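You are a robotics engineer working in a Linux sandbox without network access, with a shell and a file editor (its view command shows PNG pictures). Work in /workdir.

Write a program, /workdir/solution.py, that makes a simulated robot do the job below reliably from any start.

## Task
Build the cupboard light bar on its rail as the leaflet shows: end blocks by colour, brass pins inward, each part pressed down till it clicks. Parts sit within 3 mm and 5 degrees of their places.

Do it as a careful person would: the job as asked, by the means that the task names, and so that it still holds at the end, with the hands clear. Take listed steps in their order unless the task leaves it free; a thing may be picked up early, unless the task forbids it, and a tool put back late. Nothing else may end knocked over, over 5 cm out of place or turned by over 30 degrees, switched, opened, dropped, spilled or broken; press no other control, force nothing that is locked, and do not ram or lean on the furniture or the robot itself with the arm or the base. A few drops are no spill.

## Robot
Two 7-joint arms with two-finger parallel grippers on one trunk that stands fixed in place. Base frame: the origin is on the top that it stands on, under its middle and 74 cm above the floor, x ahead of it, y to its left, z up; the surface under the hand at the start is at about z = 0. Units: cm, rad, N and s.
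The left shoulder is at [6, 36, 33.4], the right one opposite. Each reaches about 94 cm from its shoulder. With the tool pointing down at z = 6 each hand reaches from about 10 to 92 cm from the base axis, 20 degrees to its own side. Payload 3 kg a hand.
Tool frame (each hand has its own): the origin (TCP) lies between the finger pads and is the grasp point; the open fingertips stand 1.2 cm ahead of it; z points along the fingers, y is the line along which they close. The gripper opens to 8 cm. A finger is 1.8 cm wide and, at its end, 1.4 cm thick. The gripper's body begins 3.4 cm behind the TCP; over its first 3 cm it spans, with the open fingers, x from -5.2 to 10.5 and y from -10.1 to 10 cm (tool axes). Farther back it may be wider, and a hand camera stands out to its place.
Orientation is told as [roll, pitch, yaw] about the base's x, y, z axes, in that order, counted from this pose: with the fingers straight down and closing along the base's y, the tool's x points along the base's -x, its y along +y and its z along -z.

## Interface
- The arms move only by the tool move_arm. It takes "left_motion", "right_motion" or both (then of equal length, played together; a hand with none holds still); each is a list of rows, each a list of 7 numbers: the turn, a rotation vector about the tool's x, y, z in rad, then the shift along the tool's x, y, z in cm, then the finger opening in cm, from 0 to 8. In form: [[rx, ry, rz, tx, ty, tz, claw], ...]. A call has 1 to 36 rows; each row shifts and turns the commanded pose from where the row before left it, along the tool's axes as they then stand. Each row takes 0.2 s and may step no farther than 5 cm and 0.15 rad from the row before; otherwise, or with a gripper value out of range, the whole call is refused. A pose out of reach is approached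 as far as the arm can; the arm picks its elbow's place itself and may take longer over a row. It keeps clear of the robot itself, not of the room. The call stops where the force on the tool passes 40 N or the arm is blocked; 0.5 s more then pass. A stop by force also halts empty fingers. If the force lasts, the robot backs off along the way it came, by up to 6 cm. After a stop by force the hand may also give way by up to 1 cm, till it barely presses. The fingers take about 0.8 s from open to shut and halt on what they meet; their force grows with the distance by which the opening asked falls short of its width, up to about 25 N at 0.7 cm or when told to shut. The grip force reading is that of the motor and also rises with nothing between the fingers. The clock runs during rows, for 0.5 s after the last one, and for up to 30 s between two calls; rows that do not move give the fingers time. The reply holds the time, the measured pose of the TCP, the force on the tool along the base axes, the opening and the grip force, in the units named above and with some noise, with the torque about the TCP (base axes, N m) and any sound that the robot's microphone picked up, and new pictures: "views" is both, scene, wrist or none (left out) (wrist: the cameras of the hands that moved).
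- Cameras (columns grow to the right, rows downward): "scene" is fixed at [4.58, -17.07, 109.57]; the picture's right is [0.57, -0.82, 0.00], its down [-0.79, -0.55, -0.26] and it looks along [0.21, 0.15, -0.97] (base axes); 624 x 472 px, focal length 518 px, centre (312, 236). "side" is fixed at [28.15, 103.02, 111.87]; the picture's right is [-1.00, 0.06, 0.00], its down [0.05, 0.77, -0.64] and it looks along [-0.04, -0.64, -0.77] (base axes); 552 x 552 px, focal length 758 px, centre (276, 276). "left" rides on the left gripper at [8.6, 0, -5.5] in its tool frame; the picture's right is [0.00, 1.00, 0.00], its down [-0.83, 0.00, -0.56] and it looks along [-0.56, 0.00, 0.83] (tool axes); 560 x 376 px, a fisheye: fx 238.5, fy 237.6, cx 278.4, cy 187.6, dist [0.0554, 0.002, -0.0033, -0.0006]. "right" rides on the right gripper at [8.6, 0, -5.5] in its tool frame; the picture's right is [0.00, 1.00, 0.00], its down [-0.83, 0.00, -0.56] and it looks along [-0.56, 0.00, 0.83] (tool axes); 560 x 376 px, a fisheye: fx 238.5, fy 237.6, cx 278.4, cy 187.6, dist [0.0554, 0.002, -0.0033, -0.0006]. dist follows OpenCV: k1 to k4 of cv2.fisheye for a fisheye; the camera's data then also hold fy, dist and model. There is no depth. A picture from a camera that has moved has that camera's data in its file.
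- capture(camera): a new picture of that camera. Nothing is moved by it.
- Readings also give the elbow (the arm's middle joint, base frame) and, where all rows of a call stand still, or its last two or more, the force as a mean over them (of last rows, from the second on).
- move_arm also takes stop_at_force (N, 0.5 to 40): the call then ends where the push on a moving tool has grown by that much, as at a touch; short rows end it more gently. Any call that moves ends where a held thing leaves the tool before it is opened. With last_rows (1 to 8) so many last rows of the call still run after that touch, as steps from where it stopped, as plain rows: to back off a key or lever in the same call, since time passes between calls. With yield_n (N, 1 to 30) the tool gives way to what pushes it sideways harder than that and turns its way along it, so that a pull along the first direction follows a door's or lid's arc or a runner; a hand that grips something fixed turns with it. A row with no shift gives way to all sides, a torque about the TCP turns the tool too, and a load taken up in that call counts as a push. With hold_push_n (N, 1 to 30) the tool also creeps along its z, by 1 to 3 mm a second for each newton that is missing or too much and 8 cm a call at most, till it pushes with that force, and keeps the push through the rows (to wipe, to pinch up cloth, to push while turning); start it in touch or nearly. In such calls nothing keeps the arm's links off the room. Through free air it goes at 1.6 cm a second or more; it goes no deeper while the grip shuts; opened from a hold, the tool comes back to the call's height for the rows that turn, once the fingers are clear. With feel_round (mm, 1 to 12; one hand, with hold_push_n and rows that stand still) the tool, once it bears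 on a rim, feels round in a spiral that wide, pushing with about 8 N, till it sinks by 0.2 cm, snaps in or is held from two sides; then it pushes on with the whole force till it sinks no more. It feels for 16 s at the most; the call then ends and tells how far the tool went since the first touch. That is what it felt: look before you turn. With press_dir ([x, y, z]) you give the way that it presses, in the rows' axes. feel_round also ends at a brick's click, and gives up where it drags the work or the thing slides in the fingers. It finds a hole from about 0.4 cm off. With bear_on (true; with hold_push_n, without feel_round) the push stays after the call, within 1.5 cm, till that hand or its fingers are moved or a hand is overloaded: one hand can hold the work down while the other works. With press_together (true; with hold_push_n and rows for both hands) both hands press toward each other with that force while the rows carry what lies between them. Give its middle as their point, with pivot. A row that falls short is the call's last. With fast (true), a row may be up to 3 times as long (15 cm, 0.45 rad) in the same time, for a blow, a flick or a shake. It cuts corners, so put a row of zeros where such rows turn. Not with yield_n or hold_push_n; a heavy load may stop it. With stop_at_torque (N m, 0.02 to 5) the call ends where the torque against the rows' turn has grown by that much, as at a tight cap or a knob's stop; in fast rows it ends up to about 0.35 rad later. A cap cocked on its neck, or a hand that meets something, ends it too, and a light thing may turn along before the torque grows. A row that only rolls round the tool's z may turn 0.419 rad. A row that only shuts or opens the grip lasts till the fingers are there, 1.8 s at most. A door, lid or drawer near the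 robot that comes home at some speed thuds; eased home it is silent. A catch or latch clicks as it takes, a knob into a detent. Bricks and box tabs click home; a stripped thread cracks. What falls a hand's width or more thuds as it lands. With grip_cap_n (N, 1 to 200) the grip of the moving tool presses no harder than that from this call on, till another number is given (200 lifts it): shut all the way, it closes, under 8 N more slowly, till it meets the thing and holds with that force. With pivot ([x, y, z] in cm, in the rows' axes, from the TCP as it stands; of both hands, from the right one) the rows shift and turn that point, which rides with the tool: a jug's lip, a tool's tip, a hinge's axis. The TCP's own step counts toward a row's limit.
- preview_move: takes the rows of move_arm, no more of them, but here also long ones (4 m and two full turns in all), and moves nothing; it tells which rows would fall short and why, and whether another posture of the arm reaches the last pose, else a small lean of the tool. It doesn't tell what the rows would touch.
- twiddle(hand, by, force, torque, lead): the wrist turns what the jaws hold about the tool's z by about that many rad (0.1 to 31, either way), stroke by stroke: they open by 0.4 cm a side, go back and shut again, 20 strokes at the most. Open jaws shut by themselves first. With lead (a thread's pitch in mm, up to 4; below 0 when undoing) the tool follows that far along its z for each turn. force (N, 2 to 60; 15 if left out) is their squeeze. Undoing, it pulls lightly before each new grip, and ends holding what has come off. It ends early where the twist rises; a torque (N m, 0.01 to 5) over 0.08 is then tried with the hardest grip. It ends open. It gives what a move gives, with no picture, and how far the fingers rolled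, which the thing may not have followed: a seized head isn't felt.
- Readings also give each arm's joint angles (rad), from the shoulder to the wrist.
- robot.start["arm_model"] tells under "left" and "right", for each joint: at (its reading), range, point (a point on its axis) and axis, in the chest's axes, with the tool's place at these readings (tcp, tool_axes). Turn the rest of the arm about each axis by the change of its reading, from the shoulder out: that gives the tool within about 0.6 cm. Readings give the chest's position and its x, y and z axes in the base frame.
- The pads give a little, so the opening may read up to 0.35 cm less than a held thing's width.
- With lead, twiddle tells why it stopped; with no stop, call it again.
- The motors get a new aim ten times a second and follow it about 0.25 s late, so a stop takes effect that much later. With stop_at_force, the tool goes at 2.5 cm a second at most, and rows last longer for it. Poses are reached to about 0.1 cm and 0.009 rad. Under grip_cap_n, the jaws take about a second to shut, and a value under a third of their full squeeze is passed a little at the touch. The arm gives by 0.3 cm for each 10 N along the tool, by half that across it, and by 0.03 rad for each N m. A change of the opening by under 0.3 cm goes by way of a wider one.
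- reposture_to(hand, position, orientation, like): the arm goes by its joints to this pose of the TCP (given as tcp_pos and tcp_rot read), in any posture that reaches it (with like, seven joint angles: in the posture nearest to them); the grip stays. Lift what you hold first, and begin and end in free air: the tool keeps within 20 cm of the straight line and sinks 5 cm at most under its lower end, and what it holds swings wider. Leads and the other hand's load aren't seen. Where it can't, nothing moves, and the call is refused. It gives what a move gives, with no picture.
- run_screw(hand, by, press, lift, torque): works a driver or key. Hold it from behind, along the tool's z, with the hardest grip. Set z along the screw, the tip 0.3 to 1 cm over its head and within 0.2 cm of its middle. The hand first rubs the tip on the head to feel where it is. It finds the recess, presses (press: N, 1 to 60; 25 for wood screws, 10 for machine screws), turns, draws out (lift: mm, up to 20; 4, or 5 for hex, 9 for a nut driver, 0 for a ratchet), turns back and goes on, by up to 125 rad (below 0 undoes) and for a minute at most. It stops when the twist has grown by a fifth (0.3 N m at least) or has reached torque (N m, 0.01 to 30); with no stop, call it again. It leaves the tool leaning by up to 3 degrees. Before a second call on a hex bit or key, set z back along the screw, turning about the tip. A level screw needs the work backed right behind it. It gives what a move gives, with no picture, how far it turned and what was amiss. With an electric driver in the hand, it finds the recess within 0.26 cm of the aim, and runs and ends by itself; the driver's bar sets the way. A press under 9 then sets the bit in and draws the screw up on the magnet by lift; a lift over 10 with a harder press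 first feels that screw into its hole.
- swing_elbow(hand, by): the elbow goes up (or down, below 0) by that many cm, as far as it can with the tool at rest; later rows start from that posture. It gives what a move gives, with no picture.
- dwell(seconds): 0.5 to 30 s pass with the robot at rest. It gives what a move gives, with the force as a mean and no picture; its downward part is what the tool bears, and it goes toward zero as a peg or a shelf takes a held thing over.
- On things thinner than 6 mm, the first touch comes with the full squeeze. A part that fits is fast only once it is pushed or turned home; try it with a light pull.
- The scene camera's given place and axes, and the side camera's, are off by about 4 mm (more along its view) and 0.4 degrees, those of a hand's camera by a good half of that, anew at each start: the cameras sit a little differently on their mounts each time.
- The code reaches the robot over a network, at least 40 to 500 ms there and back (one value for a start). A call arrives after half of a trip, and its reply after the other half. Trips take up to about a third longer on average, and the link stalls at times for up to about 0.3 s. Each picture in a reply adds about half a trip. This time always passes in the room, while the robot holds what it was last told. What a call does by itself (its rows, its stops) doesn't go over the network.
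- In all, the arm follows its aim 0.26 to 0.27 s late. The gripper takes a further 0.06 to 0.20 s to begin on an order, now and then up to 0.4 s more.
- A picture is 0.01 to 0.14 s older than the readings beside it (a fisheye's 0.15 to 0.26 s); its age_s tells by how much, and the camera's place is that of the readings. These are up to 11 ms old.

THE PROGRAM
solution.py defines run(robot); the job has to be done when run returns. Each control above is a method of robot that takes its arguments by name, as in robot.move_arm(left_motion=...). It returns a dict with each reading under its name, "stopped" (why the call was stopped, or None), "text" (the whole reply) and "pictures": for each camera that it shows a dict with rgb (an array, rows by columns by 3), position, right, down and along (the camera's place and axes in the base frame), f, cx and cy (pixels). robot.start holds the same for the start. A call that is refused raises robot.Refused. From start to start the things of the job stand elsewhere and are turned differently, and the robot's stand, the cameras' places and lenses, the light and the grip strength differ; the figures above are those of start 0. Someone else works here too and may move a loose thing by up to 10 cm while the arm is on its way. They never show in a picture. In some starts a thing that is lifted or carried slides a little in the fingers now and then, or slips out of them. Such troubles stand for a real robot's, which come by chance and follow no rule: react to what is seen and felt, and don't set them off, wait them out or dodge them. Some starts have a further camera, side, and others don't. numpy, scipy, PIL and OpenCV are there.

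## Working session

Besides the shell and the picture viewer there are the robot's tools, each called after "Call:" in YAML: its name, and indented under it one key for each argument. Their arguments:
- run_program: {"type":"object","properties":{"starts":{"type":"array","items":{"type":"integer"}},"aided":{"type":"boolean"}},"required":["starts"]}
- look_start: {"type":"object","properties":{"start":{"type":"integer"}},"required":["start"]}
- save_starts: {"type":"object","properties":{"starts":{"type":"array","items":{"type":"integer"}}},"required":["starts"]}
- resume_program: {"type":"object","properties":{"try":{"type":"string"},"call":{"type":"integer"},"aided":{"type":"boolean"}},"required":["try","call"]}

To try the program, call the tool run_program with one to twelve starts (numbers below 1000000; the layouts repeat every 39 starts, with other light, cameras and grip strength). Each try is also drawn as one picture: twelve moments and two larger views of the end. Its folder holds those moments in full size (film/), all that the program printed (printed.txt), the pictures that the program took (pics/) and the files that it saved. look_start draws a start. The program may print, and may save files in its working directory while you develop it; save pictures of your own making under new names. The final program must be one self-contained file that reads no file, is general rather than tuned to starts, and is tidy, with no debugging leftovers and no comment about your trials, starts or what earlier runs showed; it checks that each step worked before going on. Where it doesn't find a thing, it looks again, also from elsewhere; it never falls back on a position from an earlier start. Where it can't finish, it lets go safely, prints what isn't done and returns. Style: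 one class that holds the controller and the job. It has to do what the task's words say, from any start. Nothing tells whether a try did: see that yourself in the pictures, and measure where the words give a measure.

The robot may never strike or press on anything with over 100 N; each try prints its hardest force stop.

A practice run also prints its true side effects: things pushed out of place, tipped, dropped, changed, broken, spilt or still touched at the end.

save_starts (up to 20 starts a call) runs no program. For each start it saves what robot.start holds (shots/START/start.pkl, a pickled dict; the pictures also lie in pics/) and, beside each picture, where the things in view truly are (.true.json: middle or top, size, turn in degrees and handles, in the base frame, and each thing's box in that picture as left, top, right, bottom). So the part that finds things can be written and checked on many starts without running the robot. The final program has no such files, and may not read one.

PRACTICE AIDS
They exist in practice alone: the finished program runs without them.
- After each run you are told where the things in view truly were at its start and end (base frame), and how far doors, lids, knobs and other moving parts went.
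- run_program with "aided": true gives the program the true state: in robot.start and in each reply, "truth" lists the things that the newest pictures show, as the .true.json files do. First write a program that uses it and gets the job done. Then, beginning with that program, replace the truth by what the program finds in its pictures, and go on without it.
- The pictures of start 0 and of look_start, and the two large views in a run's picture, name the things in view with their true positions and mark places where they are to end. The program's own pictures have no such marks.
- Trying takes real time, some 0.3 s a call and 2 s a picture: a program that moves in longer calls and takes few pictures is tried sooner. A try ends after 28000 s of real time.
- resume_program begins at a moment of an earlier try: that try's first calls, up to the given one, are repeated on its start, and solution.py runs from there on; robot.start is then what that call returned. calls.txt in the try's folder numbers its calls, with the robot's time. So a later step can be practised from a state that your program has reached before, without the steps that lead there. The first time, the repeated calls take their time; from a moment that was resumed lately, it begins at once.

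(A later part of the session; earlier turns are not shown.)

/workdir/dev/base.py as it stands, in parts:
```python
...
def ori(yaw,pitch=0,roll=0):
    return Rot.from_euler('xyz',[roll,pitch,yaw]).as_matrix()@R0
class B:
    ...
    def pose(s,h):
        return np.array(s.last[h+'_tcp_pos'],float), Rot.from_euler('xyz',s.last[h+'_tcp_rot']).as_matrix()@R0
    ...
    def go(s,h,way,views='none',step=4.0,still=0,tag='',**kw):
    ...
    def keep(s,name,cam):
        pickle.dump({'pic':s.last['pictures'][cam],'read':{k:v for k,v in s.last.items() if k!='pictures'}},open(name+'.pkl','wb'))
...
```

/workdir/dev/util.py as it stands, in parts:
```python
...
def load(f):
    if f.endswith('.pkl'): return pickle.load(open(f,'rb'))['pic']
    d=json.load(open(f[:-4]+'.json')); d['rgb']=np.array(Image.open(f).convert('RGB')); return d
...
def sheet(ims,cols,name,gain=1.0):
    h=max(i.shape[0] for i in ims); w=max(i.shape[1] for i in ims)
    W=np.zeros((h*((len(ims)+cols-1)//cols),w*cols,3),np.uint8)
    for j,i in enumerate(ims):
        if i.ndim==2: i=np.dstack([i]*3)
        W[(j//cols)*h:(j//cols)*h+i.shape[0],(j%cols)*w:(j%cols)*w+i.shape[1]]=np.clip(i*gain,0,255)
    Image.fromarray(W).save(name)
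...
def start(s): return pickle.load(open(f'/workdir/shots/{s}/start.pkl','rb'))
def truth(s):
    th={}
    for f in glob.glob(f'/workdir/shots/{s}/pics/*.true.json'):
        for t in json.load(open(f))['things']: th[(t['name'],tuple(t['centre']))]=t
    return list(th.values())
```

View /workdir/dev/a.png

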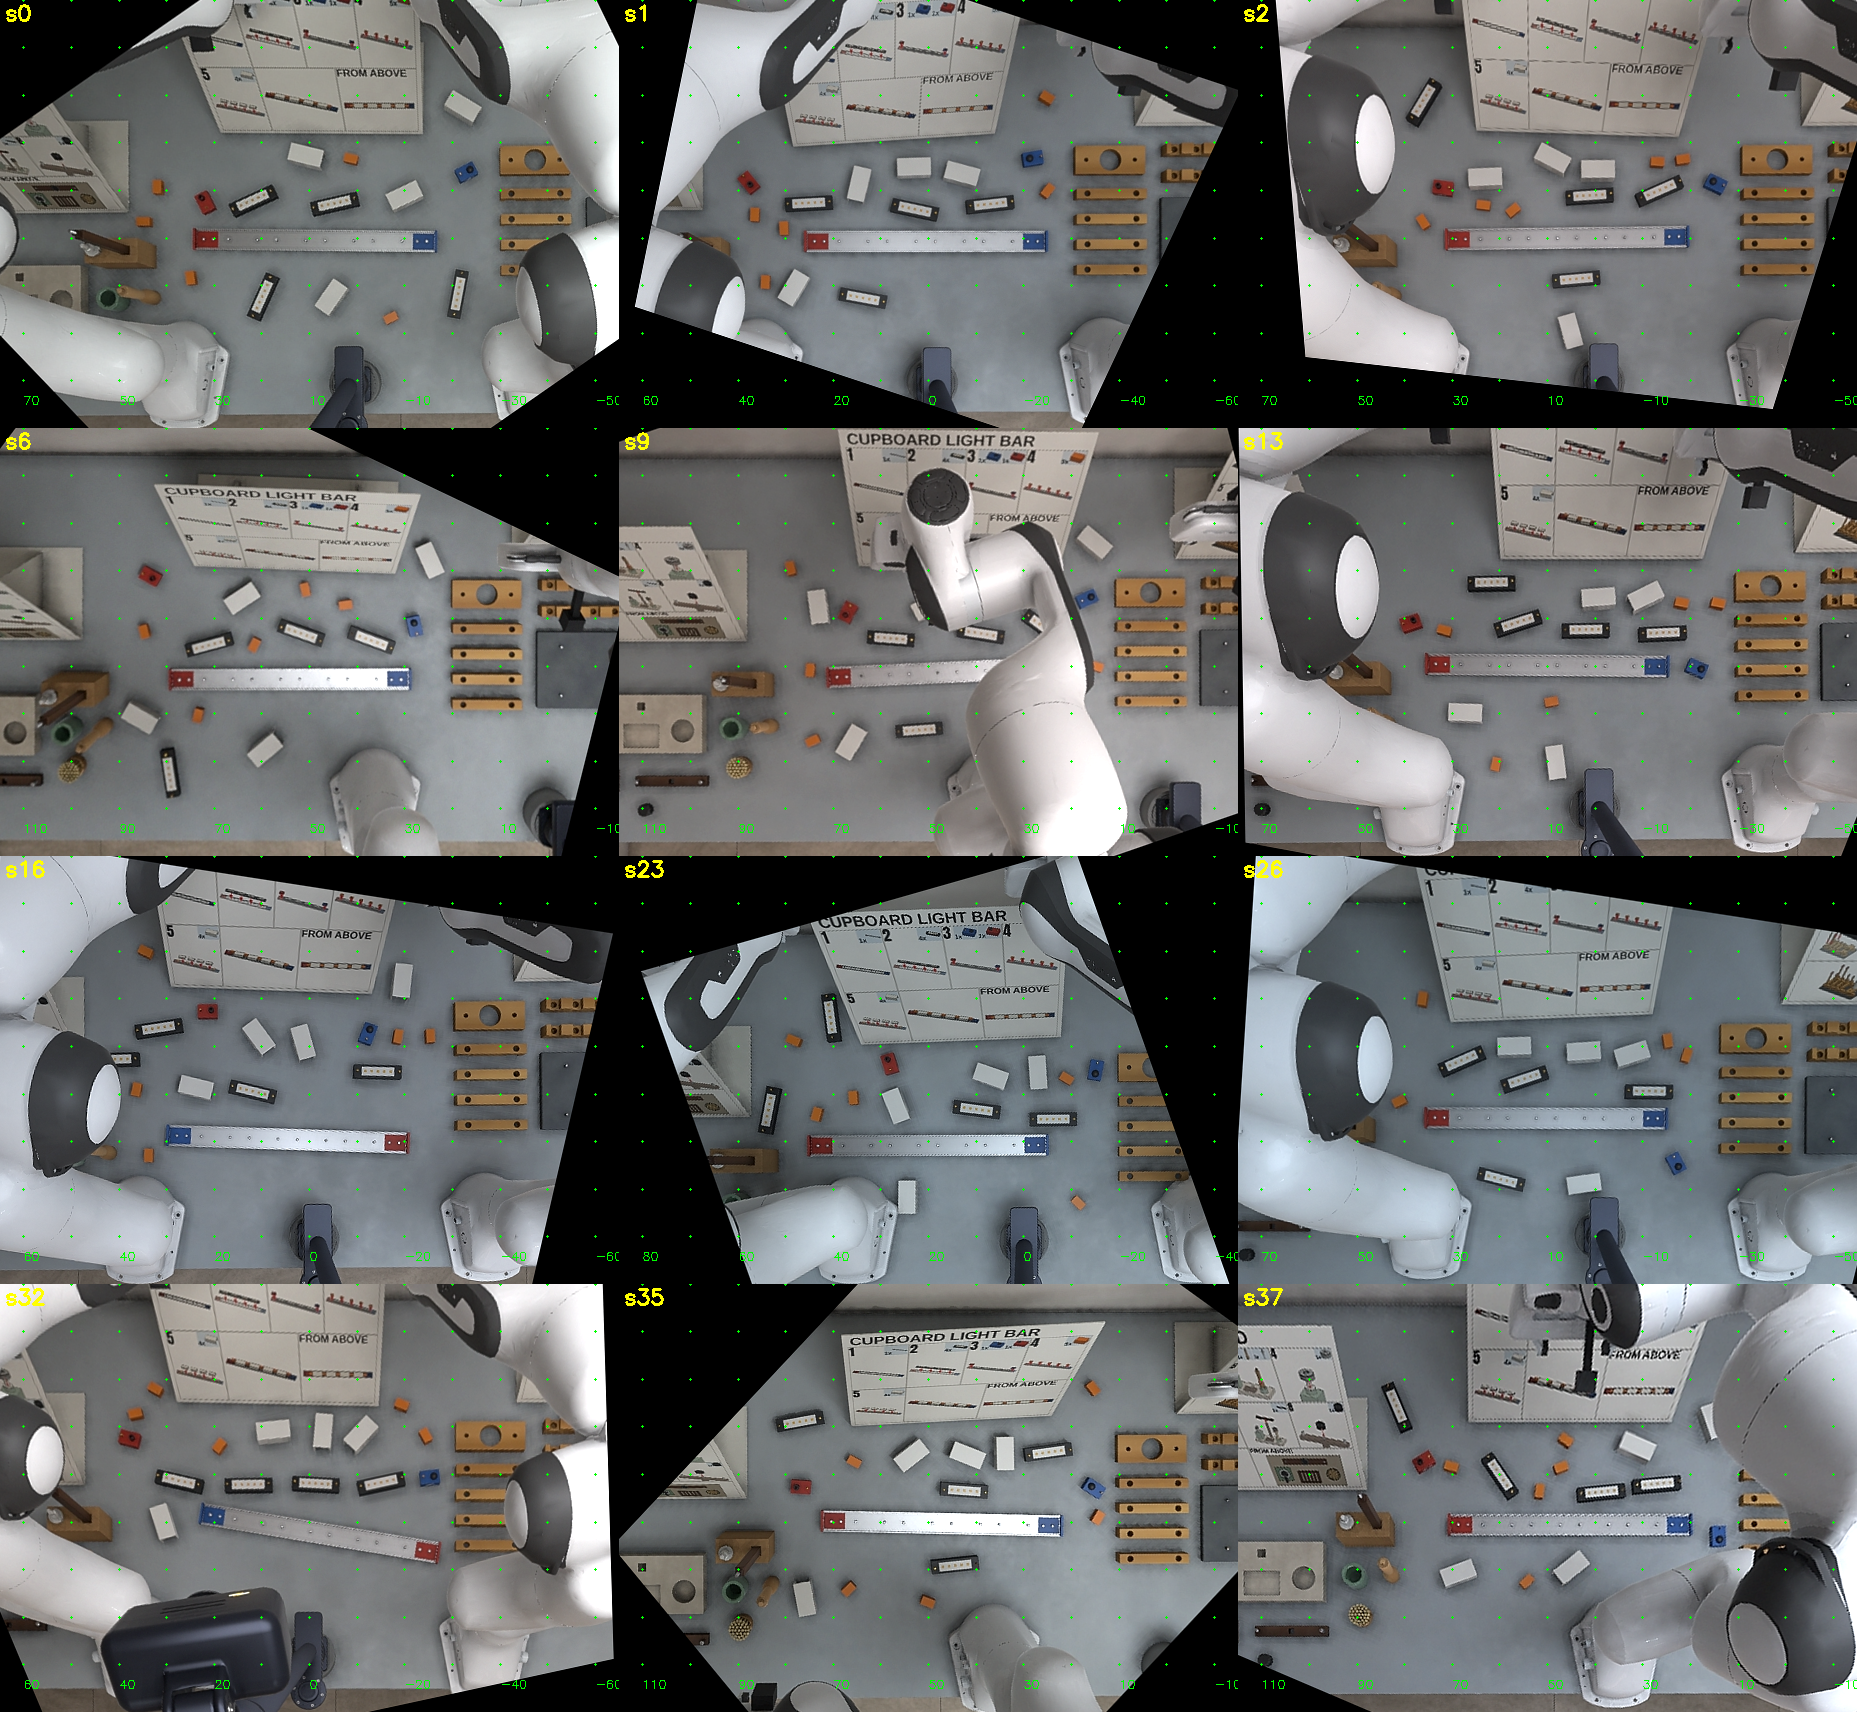

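```bash
cd /workdir; python3 -c "
import sys; sys.path.insert(0,'dev')
from util import *
for t in truth(4): print(t['name'],t['centre'],t['yaw'])
"
cat dev/base.py > solution.py; cat >> solution.py <<'EOF'
def run(robot):
    b=B(robot); D=np.radians
    T=robot.start['truth']
    b.go('left',[([45,55,42],ori(0),8)],still=1)
    h='right'
    b.go(h,[([40,-10,25],ori(0),8)],still=1)
    def rail():
        t=b.truth('light rail',[30,0]); a=D(t['yaw']); return np.array(t['centre'][:2]),np.array([np.cos(a),np.sin(a)]),a
    RL=rail()
    def exact(p,R,c,tag):
        b.go(h,[(p,R,c)],still=1,tag='');
        e=b.pose(h)[0]-np.array(p); 
    cnt=[0]
    def job(t,u,w,gz,seat,offs,along=0):
        nonlocal RL
        x,y=t['centre'][:2]; a=D(t['yaw'])+along
        az=math.atan2(y+36,x-6); a=(a-az-0.7+np.pi/2)%np.pi-np.pi/2+az+0.7
        if 'block' in t['name']:
            a=D(t['yaw']); a=(a-az-0.7+np.pi)%(2*np.pi)-np.pi+az+0.7
        R=ori(a); cnt[0]+=1; n=t['name'].split()[0]+str(cnt[0])
        print('=====',n,t['centre'],t['yaw'],np.degrees(a))
        Rm=ori(az+0.7)
        b.go(h,[([x,y,9],Rm,w+1.6),([x,y,9],R,w+1.6),([x,y,5],R,w+1.6)],still=3,views='wrist',tag='#'); b.keep(n+'pre',h)
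        b.go(h,[([x,y,gz],R,w+1.6)],still=1,step=1,tag='#')
        b.go(h,[([x,y,gz],R,0)],still=2,tag='grip')
        p0,_=b.pose(h); d0=np.array([x,y])-p0[:2]; ax=d0@[np.cos(a),np.sin(a)]; gz=p0[2]
        b.go(h,[([x,y,9],R,0),([x,y,9],Rm,0)],tag='#')
        c,e,ra=RL
        pa=ra+np.pi if 'block' not in t['name'] else ra%(2*np.pi)
        if 'block' in t['name'] and pa>np.pi+1: pa-=2*np.pi
        R=ori(pa); nrm=np.array([-e[1],e[0]])
        tgt=c+u*e-ax*np.array([np.cos(pa),np.sin(pa)])
        zs=gz+seat
        b.go(h,[([*tgt,9],Rm,0),([*tgt,9],R,0),([*tgt,zs+2.0],R,0)],still=3,views='wrist',tag='#'); b.keep(n+'hover',h)
        c,e,ra=RL=rail(); print('rail',c)
        for du,dv in offs:
            q=tgt+du*e+dv*nrm
            b.go(h,[([*q,zs+(1.9 if 'opal' in t['name'] else 1.0)],R,0)],tag='#')
            b.go(h,[([*q,zs-0.3],R,0)],step=0.1,stop_at_force=6,tag='#')
            txt=b.last['text']; p,_=b.pose(h)
            print('  off',du,dv,'now',np.round([(p[:2]-tgt)@e,(p[:2]-tgt)@nrm,p[2]-zs],2),b.last['right_force'],'SNAP' if 'heard' in txt else '',rail()[0])
            if 'heard' in txt: print([l for l in txt.split('\n') if 'heard' in l],{k:v for k,v in b.last.items() if 'heard' in k}); break
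            b.go(h,[([*b.cmd[h][0][:2],zs+(1.9 if 'opal' in t['name'] else 1.0)],R,0)],tag='#')
        else:
            b.go(h,[([*tgt,zs+0.6],R,0)],tag='#')
            b.go(h,[([*tgt,zs-1.0],R,0)],step=0.1,stop_at_force=25,tag='hard')
        b.go(h,[(b.cmd[h][0],R,w+1.2)],still=1,tag='#')
        b.go(h,[([*tgt,6.5],R,w+1.2)],still=3,views='wrist',tag='#'); b.keep(n+'after',h)
        print(b.truth(t['name'],tgt),c+u*e)
        b.go(h,[([*tgt,9],R,w+1.2),([*tgt,9],Rm,w+1.2)],tag='#')
    by=lambda n:sorted([t for t in T if t['name']==n],key=lambda t:-t['centre'][1])
    S=[.5,.4,.3,.2,.1]
    A=[[(s,0) for s in S],[(0,s) for s in S],[(-s,0) for s in S],[(0,-s) for s in S],[(s*.7,s*.7) for s in S]]
    for t,u,o in zip(by('lamp module'),(-15,-5,5,15),A): job(t,u,2.8,1.7,0.5,o)
    job(by('power block')[0],-22.05,2.8,1.7,0.5,A[2])
    job(by('sensor block')[0],22.05,2.8,1.7,0.5,A[1])
    for t,u,o in zip(by('link piece'),(-20,-10,0,10,20),A): job(t,u,1.8,1.7,1.8,o)
    for t,u,o in zip(by('opal cover'),(-15,-5,5,15),A): job(t,u,3.6,2.2,0.6,o)
EOF
```

```text
light rail [28.4, 8.5, 0.6] -91.0
lamp module [19.0, 18.5, 1.1] 123.0
lamp module [35.1, 15.6, 1.1] -89.0
lamp module [38.5, 1.2, 1.1] -154.0
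lamp module [19.7, -4.7, 1.1] 119.0
power block [43.3, 34.2, 1.1] 165.0
sensor block [37.2, -24.5, 1.1] -129.0
link piece [49.8, 28.4, 0.7] 121.0
link piece [23.9, 38.2, 0.7] -154.0
link piece [35.9, -5.4, 0.7] -164.0
link piece [28.4, -20.7, 0.7] 103.0
link piece [35.2, 32.7, 0.7] -130.0
opal cover [42.2, 25.2, 1.2] -107.0
opal cover [41.2, 11.2, 1.2] -116.0
opal cover [44.0, -14.0, 1.2] 51.0
opal cover [35.4, -15.4, 1.2] -96.0
```

```bash
cd /workdir; python3 -c "
import sys; sys.path.insert(0,'dev')
from util import *
for s in range(39):
    T=truth(s); d=sorted([(round(np.hypot(t['centre'][0]-6,t['centre'][1]+36)),t['name'][:4]) for t in T])
    bad=[x for x in d if x[0]<28 or x[0]>75]
    if len(bad)<=2: print(s,bad,[(t['name'][:4],t['centre'][:2],t['yaw']) for t in T if t['centre'][0]>44 or t['centre'][0]<17])
"
```

```text
1 [(78, 'link'), (82, 'powe')] [('sens', [46.1, -21.1], 99.0), ('link', [58.7, -24.1], -122.0), ('opal', [44.2, 3.6], 91.0)]
8 [(81, 'opal'), (91, 'opal')] [('lamp', [8.6, 20.6], 41.0), ('link', [48.4, 6.3], 72.0), ('link', [16.2, -8.8], 56.0), ('opal', [55.5, 40.1], 150.0), ('opal', [51.3, -21.0], 162.0), ('opal', [46.5, -7.7], -111.0)]
12 [(81, 'lamp'), (81, 'powe')] [('lamp', [46.4, 34.2], -71.0), ('lamp', [11.5, 2.9], 84.0), ('opal', [15.1, 14.1], 167.0)]
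13 [(27, 'sens'), (80, 'powe')] [('lamp', [46.9, 20.6], 90.0), ('link', [9.4, 20.1], -12.0), ('opal', [9.6, 7.7], 7.0)]
33 [(80, 'link'), (93, 'opal')] [('lamp', [14.6, -9.2], 105.0), ('link', [48.7, -24.7], 37.0), ('link', [44.2, 33.9], -16.0), ('opal', [59.6, 39.7], -38.0), ('opal', [44.4, 4.3], -69.0), ('opal', [59.0, -21.9], 64.0)]
```

```bash
cd /workdir; python3 - <<'EOF'
s=open('solution.py').read()
s=s.replace("""    job(by('power block')[0]""","""    b.go('right',[([35,-25,20],ori(0),8)],tag='#')
    for t,dst,w in ((by('power block')[0],(35.5,17.5),2.8),([t for t in T if t['centre'][0]>49][0],(38,2),1.8)):
        x,y=t['centre'][:2]; a=(D(t['yaw'])+np.pi/2)%np.pi-np.pi/2; R=ori(a)
        b.go('left',[([x,y,25],ori(0),w+1.6),([x,y,9],R,w+1.6),([x,y,1.7],R,w+1.6)],still=1,tag='#')
        b.go('left',[([x,y,1.7],R,0)],still=1,tag='#')
        b.go('left',[([x,y,7],R,0),([*dst,7],ori(0),0),([*dst,1.75],ori(0),0)],still=1,tag='#')
        b.go('left',[([*dst,1.75],ori(0),w+1.5)],still=1,tag='#')
        b.go('left',[([*dst,12],ori(0),w+1.5)],still=1,views='wrist',tag='#')
        t.update(b.truth(t['name'],dst)); print(t)
    b.go('left',[([42,30,25],ori(0),8),([45,55,42],ori(0),8)],tag='#')
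    job(by('power block')[0]""")
open('solution.py','w').write(s)
EOF
cp solution.py dev/exp3.py
```

```text
(no output)
```

Call:
run_program:
  starts: [4]
  aided: true

```text
start 4: the program ran to its end; ended at 611 s after 354 calls; force stops 0; side effects: wu block was pushed out of place; wu cup was pushed out of place; picture: runs/005_start4/film.png
truly, at the start (base frame, cm): light rail middle [28.4, 8.5, 0.6], turned -91.0 degrees; lamp module middle [19.0, 18.5, 1.1], turned 123.0 degrees; lamp module middle [35.1, 15.6, 1.1], turned -89.0 degrees; lamp module middle [38.5, 1.2, 1.1], turned -154.0 degrees; lamp module middle [19.7, -4.7, 1.1], turned 119.0 degrees; power block middle [43.3, 34.2, 1.1], turned 165.0 degrees; sensor block middle [37.2, -24.5, 1.1], turned -129.0 degrees; link piece middle [49.8, 28.4, 0.7], turned 121.0 degrees; link piece middle [23.9, 38.2, 0.7], turned -154.0 degrees; link piece middle [35.9, -5.4, 0.7], turned -164.0 degrees; link piece middle [28.4, -20.7, 0.7], turned 103.0 degrees; link piece middle [35.2, 32.7, 0.7], turned -130.0 degrees; opal cover middle [42.2, 25.2, 1.2], turned -107.0 degrees; opal cover middle [41.2, 11.2, 1.2], turned -116.0 degrees; opal cover middle [44.0, -14.0, 1.2], turned 51.0 degrees; opal cover middle [35.4, -15.4, 1.2], turned -96.0 degrees
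truly, at the end (base frame, cm): light rail middle [28.6, 8.6, 0.6], turned -91.0 degrees; lamp module middle [28.9, 23.6, 1.6], turned 89.0 degrees; lamp module middle [28.7, 13.6, 1.6], turned -91.0 degrees; lamp module middle [28.5, 3.6, 1.6], turned -91.0 degrees; lamp module middle [28.3, -6.4, 1.6], turned 89.0 degrees; power block middle [29.1, 30.7, 1.6], turned -91.0 degrees; sensor block middle [28.1, -13.5, 1.6], turned -91.0 degrees; link piece middle [28.6, 8.6, 2.6], turned 89.0 degrees; link piece middle [23.9, 38.2, 0.7], turned -154.0 degrees; link piece middle [19.7, -2.1, 0.7], turned -58.0 degrees; link piece middle [28.1, -11.4, 2.6], turned 89.0 degrees; link piece middle [28.8, 18.6, 2.6], turned -91.0 degrees; opal cover middle [28.9, 23.6, 1.7], turned -91.0 degrees; opal cover middle [28.7, 13.6, 1.7], turned -91.0 degrees; opal cover middle [28.5, 3.6, 1.7], turned 89.0 degrees; opal cover middle [27.7, -6.3, 2.3], turned -91.0 degrees
-0.012  0.007  0.004] F [0.21, -0.41, 0.49] op 4.82 0.2  ['head pan, tilt: [0.08, 1.129]']
{'name': 'opal cover', 'centre': [28.5, 3.6, 1.7], 'size': [6.9, 3.6, 2.3], 'yaw': 89.0, 'tilt': 0, 'foot_top_z': [0.5, 2.8]} [28.51273797  3.70076152]
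# t 593.8 [28.55, 3.75, 9.06] err [0.04 0.12 0.06] [-0.01   0.009  0.004] F [0.3, -0.1, -0.2] op 4.82 0.0  ['head pan, tilt: [0.08, 1.129]']
===== opal15 [35.4, -15.4, 1.2] -96.0 83.99999999999999
# t 596.9 [35.55, -15.27, 5.36] err [0.15 0.13 0.36] [-0.009  0.01   0.005] F [-0.23, 0.01, -0.5] op 5.19 0.0  ['head pan, tilt: [0.08, 1.129]']
# t 598.4 [35.4, -15.29, 2.44] err [0.   0.11 0.24] [-0.009  0.01   0.005] F [-1.4, -0.1, -0.4] op 5.19 0.0  ['head pan, tilt: [0.08, 1.129]']
grip t 600.0 [35.4, -15.29, 2.42] err [0.   0.11 0.22] [-0.009  0.01   0.005] F [0.0, -0.16, -0.03] op 3.53 34.4  ['head pan, tilt: [0.08, 1.129]']
# t 601.5 [35.58, -15.18, 9.23] err [0.18 0.22 0.23] [-0.017  0.012  0.008] F [0.0, -0.1, -0.2] op 3.53 34.3  ['head pan, tilt: [0.08, 1.129]']
# t 603.9 [28.38, -6.2, 5.2] err [ 0.04 -0.01  0.18] [-0.014  0.009 -0.   ] F [-0.19, 0.26, -0.76] op 3.53 33.2  ['head pan, tilt: [0.08, 1.129]']
rail [28.6  8.6]
# t 604.7 [27.9, -6.25, 5.12] err [ 0.06 -0.07  0.2 ] [-0.014  0.009 -0.   ] F [-0.5, -0.6, 0.1] op 3.53 34.1  ['head pan, tilt: [0.08, 1.129]']
# t 607.2 [27.92, -6.19, 4.34] err [ 0.08 -0.01  1.62] [-0.014  0.009 -0.   ] F [-0.1, 0.1, 0.1] op 3.53 34.1 stopped in row 10 (right hand): the force on the tool changed by as much as was asked; the commanded pose now lies on the row's line, as far along as the tool got ['head pan, tilt: [0.08, 1.129]', 'heard: snap', "stopped in row 10 (right hand): the force on the tool changed by as much as was asked; the commanded pose now lies on the row's line, as far along as the tool got"]
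  off 0 -0.5 now [ 0.01 -0.42  1.32] [-0.1, 0.1, 0.1] SNAP [28.6  8.6]
['heard: snap'] {'heard': 'snap'}
# t 608.2 [27.92, -6.19, 4.34] err [0. 0. 0.] [-0.005  0.    -0.   ] F [0.2, -0.1, -0.2] op 4.82 0.0  ['head pan, tilt: [0.08, 1.129]']
# t 609.6 [28.34, -6.04, 6.49] err [-0.    0.15 -0.01] [-0.005  0.002 -0.   ] F [-0.31, -0.01, 0.27] op 4.82 0.1  ['head pan, tilt: [0.08, 1.129]']
{'name': 'opal cover', 'centre': [27.7, -6.3, 2.3], 'size': [6.9, 3.6, 2.3], 'yaw': -91.0, 'tilt': 26, 'foot_top_z': [0.5, 4.1]} [28.3382139  -6.39771543]
# t 610.9 [28.34, -6.09, 9.0] err [-0.   0.1  0. ] [ 0.002 -0.001  0.002] F [0.6, 0.3, 0.4] op 4.82 0.1  ['head pan, tilt: [0.08, 1.129]']
```

```bash
cd /workdir; grep -v '^# ' runs/005_start4/printed.txt | grep -v '^rail\|^\[' | sed "s/'head pan[^]]*]'//; s/'size.*'yaw'/yaw/" | cut -c1-170; grep -i 'reach' runs/005_start4/printed.txt | cut -c1-330 | head
```

```text
 t 2.9 [44.85, 54.82, 41.81] err [-0.15 -0.18 -0.19] [-0.002  0.     0.   ] F [0.4, -0.2, -0.1] op 7.99 0.1  []
 t 4.5 [39.87, -9.98, 25.04] err [-0.13  0.02  0.04] [ 0.    -0.002  0.   ] F [0.4, 0.2, -0.4] op 8.02 0.0  []
===== lamp1 [19.0, 18.5, 1.1] 123.0 123.00000000000001
grip t 12.1 [19.0, 18.46, 1.71] err [ 0.   -0.04  0.01] [ 0.003 -0.001 -0.002] F [-0.01, -0.02, 0.46] op 2.72 34.0  []
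  off 0.5 0 now [0.45 0.07 0.6 ] [-0.1, -0.3, 1.2]  [28.4  8.5]
  off 0.4 0 now [ 0.41 -0.09  0.61] [-0.8, 0.8, 0.7]  [28.4  8.5]
  off 0.3 0 now [0.3  0.08 0.61] [0.0, 0.0, 1.3]  [28.4  8.5]
  off 0.2 0 now [ 0.14 -0.02  0.51] [-0.5, 1.0, 0.6]  [28.4  8.5]
  off 0.1 0 now [ 0.14 -0.05  0.46] [0.9, 0.1, 0.4]  [28.4  8.4]
hard t 40.5 [28.64, 23.44, 2.49] err [-0.02 -0.02  1.28] [ 0.009 -0.003 -0.001] F [-0.4, 0.8, -3.5] op 2.72 33.7 stopped in row 14 (right hand): the force on the tool cha
{'name': 'lamp module', 'centre': [28.6, 23.4, 1.6], yaw: 89.0, 'tilt': 0, 'foot_top_z': [0.5, 2.6]} [28.6617861  23.49771543]
===== lamp2 [35.1, 15.6, 1.1] -89.0 91.00000000000001
grip t 50.7 [35.15, 15.54, 1.93] err [ 0.05 -0.06  0.23] [-0.009 -0.     0.001] F [0.03, -0.08, 0.13] op 2.71 33.8  []
  off 0 0.5 now [0.01 0.49 0.59] [0.0, 0.0, 0.4]  [28.4  8.4]
  off 0 0.4 now [-0.02  0.45  0.6 ] [0.6, -0.2, -0.1]  [28.4  8.4]
  off 0 0.3 now [-0.01  0.28  0.6 ] [-0.8, 0.2, 0.4]  [28.4  8.4]
  off 0 0.2 now [0.04 0.07 0.5 ] [-0.9, 0.3, 0.2]  [28.4  8.4]
  off 0 0.1 now [0.08 0.16 0.45] [-0.2, 0.0, -0.1]  [28.5  8.5]
hard t 77.5 [28.59, 13.51, 2.45] err [0.1  0.07 1.02] [-0.005  0.     0.005] F [0.3, -0.1, -0.4] op 2.71 33.6 stopped in row 9 (right hand): the force on the tool changed
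{'name': 'lamp module', 'centre': [28.7, 13.6, 1.6], yaw: -91.0, 'tilt': 0, 'foot_top_z': [0.5, 2.6]} [28.48726203 13.39923848]
===== lamp3 [38.5, 1.2, 1.1] -154.0 25.999999999999986
grip t 88.4 [38.37, 1.21, 1.6] err [-0.13  0.01 -0.1 ] [ 0.007  0.001 -0.002] F [0.0, 0.19, 0.13] op 2.73 34.1  []
  off -0.5 0 now [-0.53 -0.03  0.57] [-0.2, -0.1, 0.3]  [28.6  8.9]
  off -0.4 0 now [-0.4   0.03  0.47] [1.5, -0.4, 0.0]  [28.5  8.9]
  off -0.3 0 now [-0.19 -0.07  0.57] [-0.4, 0.9, 1.0]  [28.5  8.9]
  off -0.2 0 now [-0.33  0.08  0.47] [1.0, 0.2, 0.7]  [28.5  8.9]
  off -0.1 0 now [-0.02 -0.06  0.61] [-0.3, 0.3, 0.5]  [28.5  8.8]
hard t 117.2 [28.31, 3.3, 2.66] err [-0.    0.01  1.56] [ 0.002 -0.002 -0.003] F [0.2, -0.6, 0.4] op 2.73 33.8 stopped in row 10 (right hand): the force on the tool chang
{'name': 'lamp module', 'centre': [28.3, 3.5, 2.2], yaw: -91.0, 'tilt': 0, 'foot_top_z': [1.1, 3.2]} [28.51273797  3.60076152]
===== lamp4 [19.7, -4.7, 1.1] 119.0 119.0
grip t 127.1 [19.74, -4.66, 1.82] err [0.04 0.04 0.12] [-0.     0.004  0.003] F [-0.02, 0.01, -0.1] op 2.73 33.8  []
  off 0 -0.5 now [ 0.05 -0.5   0.59] [0.5, 0.0, -0.4]  [28.5  8.8]
  off 0 -0.4 now [-0.08 -0.41  0.59] [-0.1, -0.1, 0.5]  [28.5  8.8]
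  off 0 -0.3 now [ 0.02 -0.3   0.57] [0.3, 0.2, 1.2]  [28.5  8.8]
  off 0 -0.2 now [ 0.02 -0.24  0.61] [-0.4, 0.0, 1.2]  [28.5  8.8]
  off 0 -0.1 now [-0.06  0.04  0.54] [-0.3, 0.8, 0.2]  [28.5  8.8]
hard t 152.5 [28.27, -6.46, 2.94] err [-0.07 -0.08  1.62] [-0.    -0.003  0.004] F [-0.7, -0.4, 3.0] op 2.73 33.7 stopped in row 9 (right hand): the force on the tool cha
{'name': 'lamp module', 'centre': [28.3, -6.5, 2.2], yaw: 89.0, 'tilt': 0, 'foot_top_z': [1.1, 3.2]} [28.2382139  -6.19771543]
{'name': 'power block', 'centre': [35.5, 17.3, 1.1], yaw: -180.0, 'tilt': 0, 'foot_top_z': [0.0, 2.2]}
{'name': 'link piece', 'centre': [37.7, 1.9, 0.7], yaw: -180.0, 'tilt': 0, 'foot_top_z': [0.0, 1.4]}
===== power5 [35.5, 17.3, 1.1] -180.0 179.99999999999994
grip t 194.3 [35.55, 17.22, 1.68] err [ 0.05 -0.08 -0.02] [-0.004  0.002 -0.006] F [-0.25, 0.17, 0.18] op 2.71 34.4  []
  off -0.5 0 now [-0.52 -0.    0.61] [-0.3, -0.2, 0.3]  [28.5  8.8]
  off -0.4 0 now [-0.45  0.05  0.61] [0.4, -0.3, 0.5]  [28.5  8.8]
  off -0.3 0 now [-0.23  0.04  0.56] [0.2, -0.6, -0.2]  [28.5  8.8]
  off -0.2 0 now [-0.16 -0.07  0.51] [0.7, 0.5, -0.8]  [28.5  8.8]
  off -0.1 0 now [-0.13  0.02  0.5 ] [-0.3, -0.7, 0.2]  [28.5  8.8]
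hard t 228.4 [28.92, 30.96, 2.19] err [0.03 0.06 1.01] [ 0.002 -0.     0.001] F [-0.7, 0.5, 0.3] op 2.71 33.9 stopped in row 16 (right hand): the force on the tool change
{'name': 'power block', 'centre': [28.9, 30.9, 1.6], yaw: -91.0, 'tilt': 0, 'foot_top_z': [0.5, 2.7]} [28.88482556 30.84664168]
===== sensor6 [37.2, -24.5, 1.1] -129.0 230.99999999999997
grip t 251.9 [37.06, -24.51, 1.71] err [-0.14 -0.01  0.01] [-0.004  0.     0.   ] F [0.06, -0.2, -0.09] op 2.74 34.2  []
  off 0 0.5 now [0.1  0.42 0.57] [-0.5, 0.7, 0.3]  [28.5  8.8]
  off 0 0.4 now [-0.04  0.4   0.55] [-0.8, 0.7, 0.2]  [28.5  8.8]
  off 0 0.3 now [0.   0.26 0.54] [-1.0, 0.1, 1.0]  [28.5  8.8]
  off 0 0.2 now [-0.03  0.26  0.55] [0.2, -0.2, 1.1]  [28.5  8.8]
  off 0 0.1 now [ 0.02  0.03 -0.04] [1.3, 0.4, 0.5] SNAP [28.5  8.8]
{'name': 'sensor block', 'centre': [28.2, -13.3, 1.6], yaw: -91.0, 'tilt': 0, 'foot_top_z': [0.5, 2.6]} [ 28.11517444 -13.24664168]
===== link7 [23.9, 38.2, 0.7] -154.0 205.99999999999997
grip t 301.1 [24.38, 38.96, 3.29] err [0.48 0.76 1.59] [ 0.048  0.036 -0.019] F [6.83, 3.94, 21.66] op 0.0 25.0  []
  off 0.5 0 now [ 0.47  0.05 -0.22] [-0.1, -0.2, 0.0]  [28.5  8.8]
  off 0.4 0 now [ 0.4   0.04 -0.35] [-0.7, 0.6, -0.2]  [28.5  8.8]
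  off 0.3 0 now [ 0.25  0.01 -0.38] [0.8, 0.2, -0.4]  [28.5  8.8]
  off 0.2 0 now [ 0.17  0.03 -0.31] [0.9, 1.0, 0.1]  [28.5  8.8]
  off 0.1 0 now [ 0.18  0.04 -0.21] [0.4, 0.4, -0.2]  [28.5  8.8]
hard t 335.8 [28.94, 28.05, 4.05] err [ 0.1   0.02 -0.04] [-0.     0.     0.004] F [-0.3, 0.4, -1.5] op 0.0 25.6  []
{'name': 'link piece', 'centre': [35.2, 32.7, 0.7], yaw: -130.0, 'tilt': 0, 'foot_top_z': [0.0, 1.4]} [28.84904813 28.7969539 ]
===== link8 [35.2, 32.7, 0.7] -130.0 49.99999999999999
grip t 346.7 [35.21, 32.63, 1.63] err [ 0.01 -0.07 -0.07] [-0.004 -0.     0.003] F [0.15, 0.08, -0.13] op 1.74 33.9  []
  off 0 0.5 now [0.01 0.59 0.83] [-0.2, -0.5, 1.2]  [28.5  8.8]
  off 0 0.4 now [-0.08  0.39  0.81] [0.6, 0.9, 1.2]  [28.5  8.8]
  off 0 0.3 now [-0.01  0.32  0.82] [-0.3, 0.3, 1.2]  [28.5  8.8]
  off 0 0.2 now [0.09 0.12 0.71] [0.0, -1.2, 1.2]  [28.5  8.8]
  off 0 0.1 now [-0.02  0.09  0.66] [-0.3, -1.4, 0.0]  [28.5  8.8]
hard t 373.6 [28.67, 18.74, 3.58] err [-0.   -0.01  1.15] [-0.003  0.002  0.005] F [-0.5, -1.3, 1.2] op 1.72 34.2 stopped in row 16 (right hand): the force on the tool ch
{'name': 'link piece', 'centre': [28.7, 18.8, 2.6], yaw: -90.0, 'tilt': 0, 'foot_top_z': [1.9, 3.3]} [28.67452406 18.79847695]
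===== link9 [37.7, 1.9, 0.7] -180.0 180.0
grip t 386.0 [37.58, 1.92, 1.64] err [-0.12  0.02 -0.06] [ 0.002 -0.004 -0.006] F [0.09, 0.16, 0.18] op 1.74 34.0  []
  off -0.5 0 now [-0.58  0.05  0.84] [0.1, 0.5, 0.7]  [28.5  8.8]
  off -0.4 0 now [-0.39 -0.03  0.85] [0.5, -1.1, 1.8]  [28.5  8.8]
  off -0.3 0 now [-0.25 -0.06  0.84] [0.1, -0.3, 0.3]  [28.5  8.8]
  off -0.2 0 now [-0.15  0.05  0.81] [0.5, -0.9, -0.1]  [28.5  8.8]
  off -0.1 0 now [-0.15 -0.03  0.8 ] [-0.4, -0.6, 0.4]  [28.5  8.8]
hard t 411.3 [28.55, 8.84, 3.58] err [ 0.05 -0.08  1.14] [-0.004  0.    -0.   ] F [-1.0, -1.2, 1.5] op 1.74 34.6 stopped in row 14 (right hand): the force on the tool cha
{'name': 'link piece', 'centre': [28.5, 8.7, 2.6], yaw: 89.0, 'tilt': 0, 'foot_top_z': [1.9, 3.3]} [28.5  8.8]
===== link10 [35.9, -5.4, 0.7] -164.0 15.999999999999972
grip t 422.6 [35.77, -5.3, 1.6] err [-0.13  0.1  -0.1 ] [ 0.004 -0.006 -0.005] F [-0.01, -0.13, -0.06] op 1.72 34.2  []
  off 0 -0.5 now [-0.12 -0.53  0.82] [-0.5, 0.7, 0.7] SNAP [28.5  8.7]
{'name': 'link piece', 'centre': [27.6, -1.1, 3.0], yaw: -92.0, 'tilt': 33, 'foot_top_z': [1.9, 4.2]} [28.32547594 -1.29847695]
===== link11 [28.4, -20.7, 0.7] 103.0 103.00000000000001
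grip t 441.4 [28.29, -20.7, 1.66] err [-0.11  0.   -0.04] [0.003 0.004 0.002] F [-0.16, 0.08, 0.0] op 1.71 34.2  []
  off 0.35 0.35 now [0.35 0.29 0.79] [0.3, -0.3, 0.9]  [28.5  8.7]
  off 0.27999999999999997 0.27999999999999997 now [0.27 0.38 0.81] [0.2, -0.5, 1.2]  [28.5  8.7]
  off 0.21 0.21 now [0.18 0.18 0.8 ] [-0.8, 0.8, 1.0]  [28.5  8.7]
  off 0.13999999999999999 0.13999999999999999 now [0.12 0.05 0.76] [0.0, 0.4, 0.9]  [28.5  8.7]
  off 0.06999999999999999 0.06999999999999999 now [0.16 0.14 0.72] [0.0, 0.6, 1.8]  [28.5  8.7]
hard t 466.2 [28.1, -11.31, 3.6] err [-0.05 -0.04  1.14] [ 0.     0.005 -0.002] F [-0.4, -0.9, 1.0] op 1.71 34.3 stopped in row 13 (right hand): the force on the tool cha
{'name': 'link piece', 'centre': [28.1, -11.3, 2.6], yaw: 89.0, 'tilt': 0, 'foot_top_z': [1.9, 3.3]} [ 28.15095187 -11.2969539 ]
===== opal12 [42.2, 25.2, 1.2] -107.0 72.99999999999997
grip t 477.2 [42.08, 25.35, 1.98] err [-0.12  0.15 -0.22] [-0.003 -0.001  0.004] F [-0.09, 0.1, 0.49] op 3.54 33.5  []
  off 0.5 0 now [ 0.5  -0.19  0.78] [0.9, 0.6, 1.2]  [28.4  8.7]
  off 0.4 0 now [0.33 0.01 1.26] [-0.9, 0.1, 1.5]  [28.4  8.7]
  off 0.3 0 now [0.31 0.   1.21] [-1.1, 1.5, 0.5]  [28.4  8.7]
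  off 0.2 0 now [ 0.21 -0.04  1.14] [-3.1, -1.1, 0.4]  [28.4  8.7]
  off 0.1 0 now [0.09 0.14 1.31] [0.1, 0.3, 1.0]  [28.4  8.7]
hard t 508.2 [28.74, 23.83, 2.47] err [-0.02  0.02  0.89] [ 0.002 -0.007 -0.   ] F [-5.7, -5.7, 20.0] op 3.54 33.5  [, 'heard: snap']
{'name': 'opal cover', 'centre': [28.9, 23.7, 1.7], yaw: -91.0, 'tilt': 0, 'foot_top_z': [0.5, 2.8]} [28.7617861  23.69771543]
===== opal13 [41.2, 11.2, 1.2] -116.0 63.999999999999986
grip t 519.5 [41.11, 11.14, 2.3] err [-0.09 -0.06  0.1 ] [0.001 0.002 0.002] F [-0.16, -0.12, -0.04] op 3.52 34.0  []
  off 0 0.5 now [0.02 0.48 1.31] [-0.7, 0.5, 0.7]  [28.6  8.7]
  off 0 0.4 now [0.04 0.4  1.3 ] [-0.1, 0.2, 0.4]  [28.6  8.7]
  off 0 0.3 now [-0.07  0.21  1.19] [0.0, -0.4, 1.0]  [28.6  8.7]
  off 0 0.2 now [-0.01  0.25  1.2 ] [-0.2, -0.6, -0.1]  [28.6  8.7]
  off 0 0.1 now [-0.01  0.12 -0.1 ] [-0.9, 0.2, 1.2] SNAP [28.6  8.7]
{'name': 'opal cover', 'centre': [28.7, 13.7, 1.7], yaw: -91.0, 'tilt': 0, 'foot_top_z': [0.5, 2.8]} [28.68726203 13.69923848]
===== opal14 [44.0, -14.0, 1.2] 51.0 51.0
grip t 556.3 [43.98, -14.07, 2.3] err [-0.02 -0.07  0.1 ] [-0.    -0.004 -0.004] F [0.2, 0.03, 0.03] op 3.51 33.9  []
  off -0.5 0 now [-0.51 -0.03  0.78] [-0.9, 0.4, 0.1]  [28.6  8.7]
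  off -0.4 0 now [-0.45 -0.02  0.79] [0.5, 0.1, -0.1]  [28.6  8.7]
  off -0.3 0 now [-0.27  0.06  1.09] [0.2, -0.1, 1.0]  [28.6  8.7]
  off -0.2 0 now [-0.25  0.03  1.11] [0.5, -0.2, 2.4]  [28.6  8.7]
  off -0.1 0 now [-0.16 -0.    1.12] [0.1, 0.3, 1.2]  [28.6  8.7]
hard t 589.4 [28.45, 3.49, 2.81] err [-0.06 -0.14  0.91] [ 0.016 -0.004 -0.005] F [-0.6, -0.6, 0.1] op 3.51 33.9 stopped in row 16 (right hand): the force on the tool cha
{'name': 'opal cover', 'centre': [28.5, 3.6, 1.7], yaw: 89.0, 'tilt': 0, 'foot_top_z': [0.5, 2.8]} [28.51273797  3.70076152]
===== opal15 [35.4, -15.4, 1.2] -96.0 83.99999999999999
grip t 600.0 [35.4, -15.29, 2.42] err [0.   0.11 0.22] [-0.009  0.01   0.005] F [0.0, -0.16, -0.03] op 3.53 34.4  []
  off 0 -0.5 now [ 0.01 -0.42  1.32] [-0.1, 0.1, 0.1] SNAP [28.6  8.6]
{'name': 'opal cover', 'centre': [27.7, -6.3, 2.3], yaw: -91.0, 'tilt': 26, 'foot_top_z': [0.5, 4.1]} [28.3382139  -6.39771543]
# t 296.3 [24.5, 31.9, 8.94] err [ 0.6  -6.3   3.94] [-0.004 -0.003 -1.679] F [-1.0, -0.6, 0.1] op 3.41 0.1  ["right hand out of reach, approached as far as the arm can: row 12 (row 12: the arm would meet the robot's body; short by 2.1 cm and 0.035 rad)", 'head pan, tilt: [0.08, 1.129]']
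# t 304.1 [23.97, 38.47, 9.16] err [0.07 0.27 0.16] [0.003 0.002 0.327] F [-1.1, 0.5, -0.7] op 0.0 24.7  ["right hand out of reach, approached as far as the arm can: row 12 (row 12: the arm would meet the robot's body; short by 0.0 cm and 0.07 rad)", 'head pan, tilt: [0.08, 1.129]']
```

```bash
cd /workdir/dev; python3 -c "
from util import *
L=lambda n:load(f'../runs/004_start0/{n}.pkl')['rgb']
M=lambda n:load(f'../runs/005_start4/{n}.pkl')['rgb']
up=lambda im,k:cv2.resize(im,None,fx=k,fy=k,interpolation=cv2.INTER_CUBIC)
ims=[up(L('cal8')[60:220,180:380],3),up(L('cal12')[20:180,80:280],3),up(L('cal9')[20:180,180:380],3)]
ims+=[up(M(n)[100:340,130:430],2) for n in ['power5hover','link9hover','opal13hover','sensor6after','link9after','opal13after']]
sheet(ims,3,'a.png',1.25)
"
```

```text
(no output)
```

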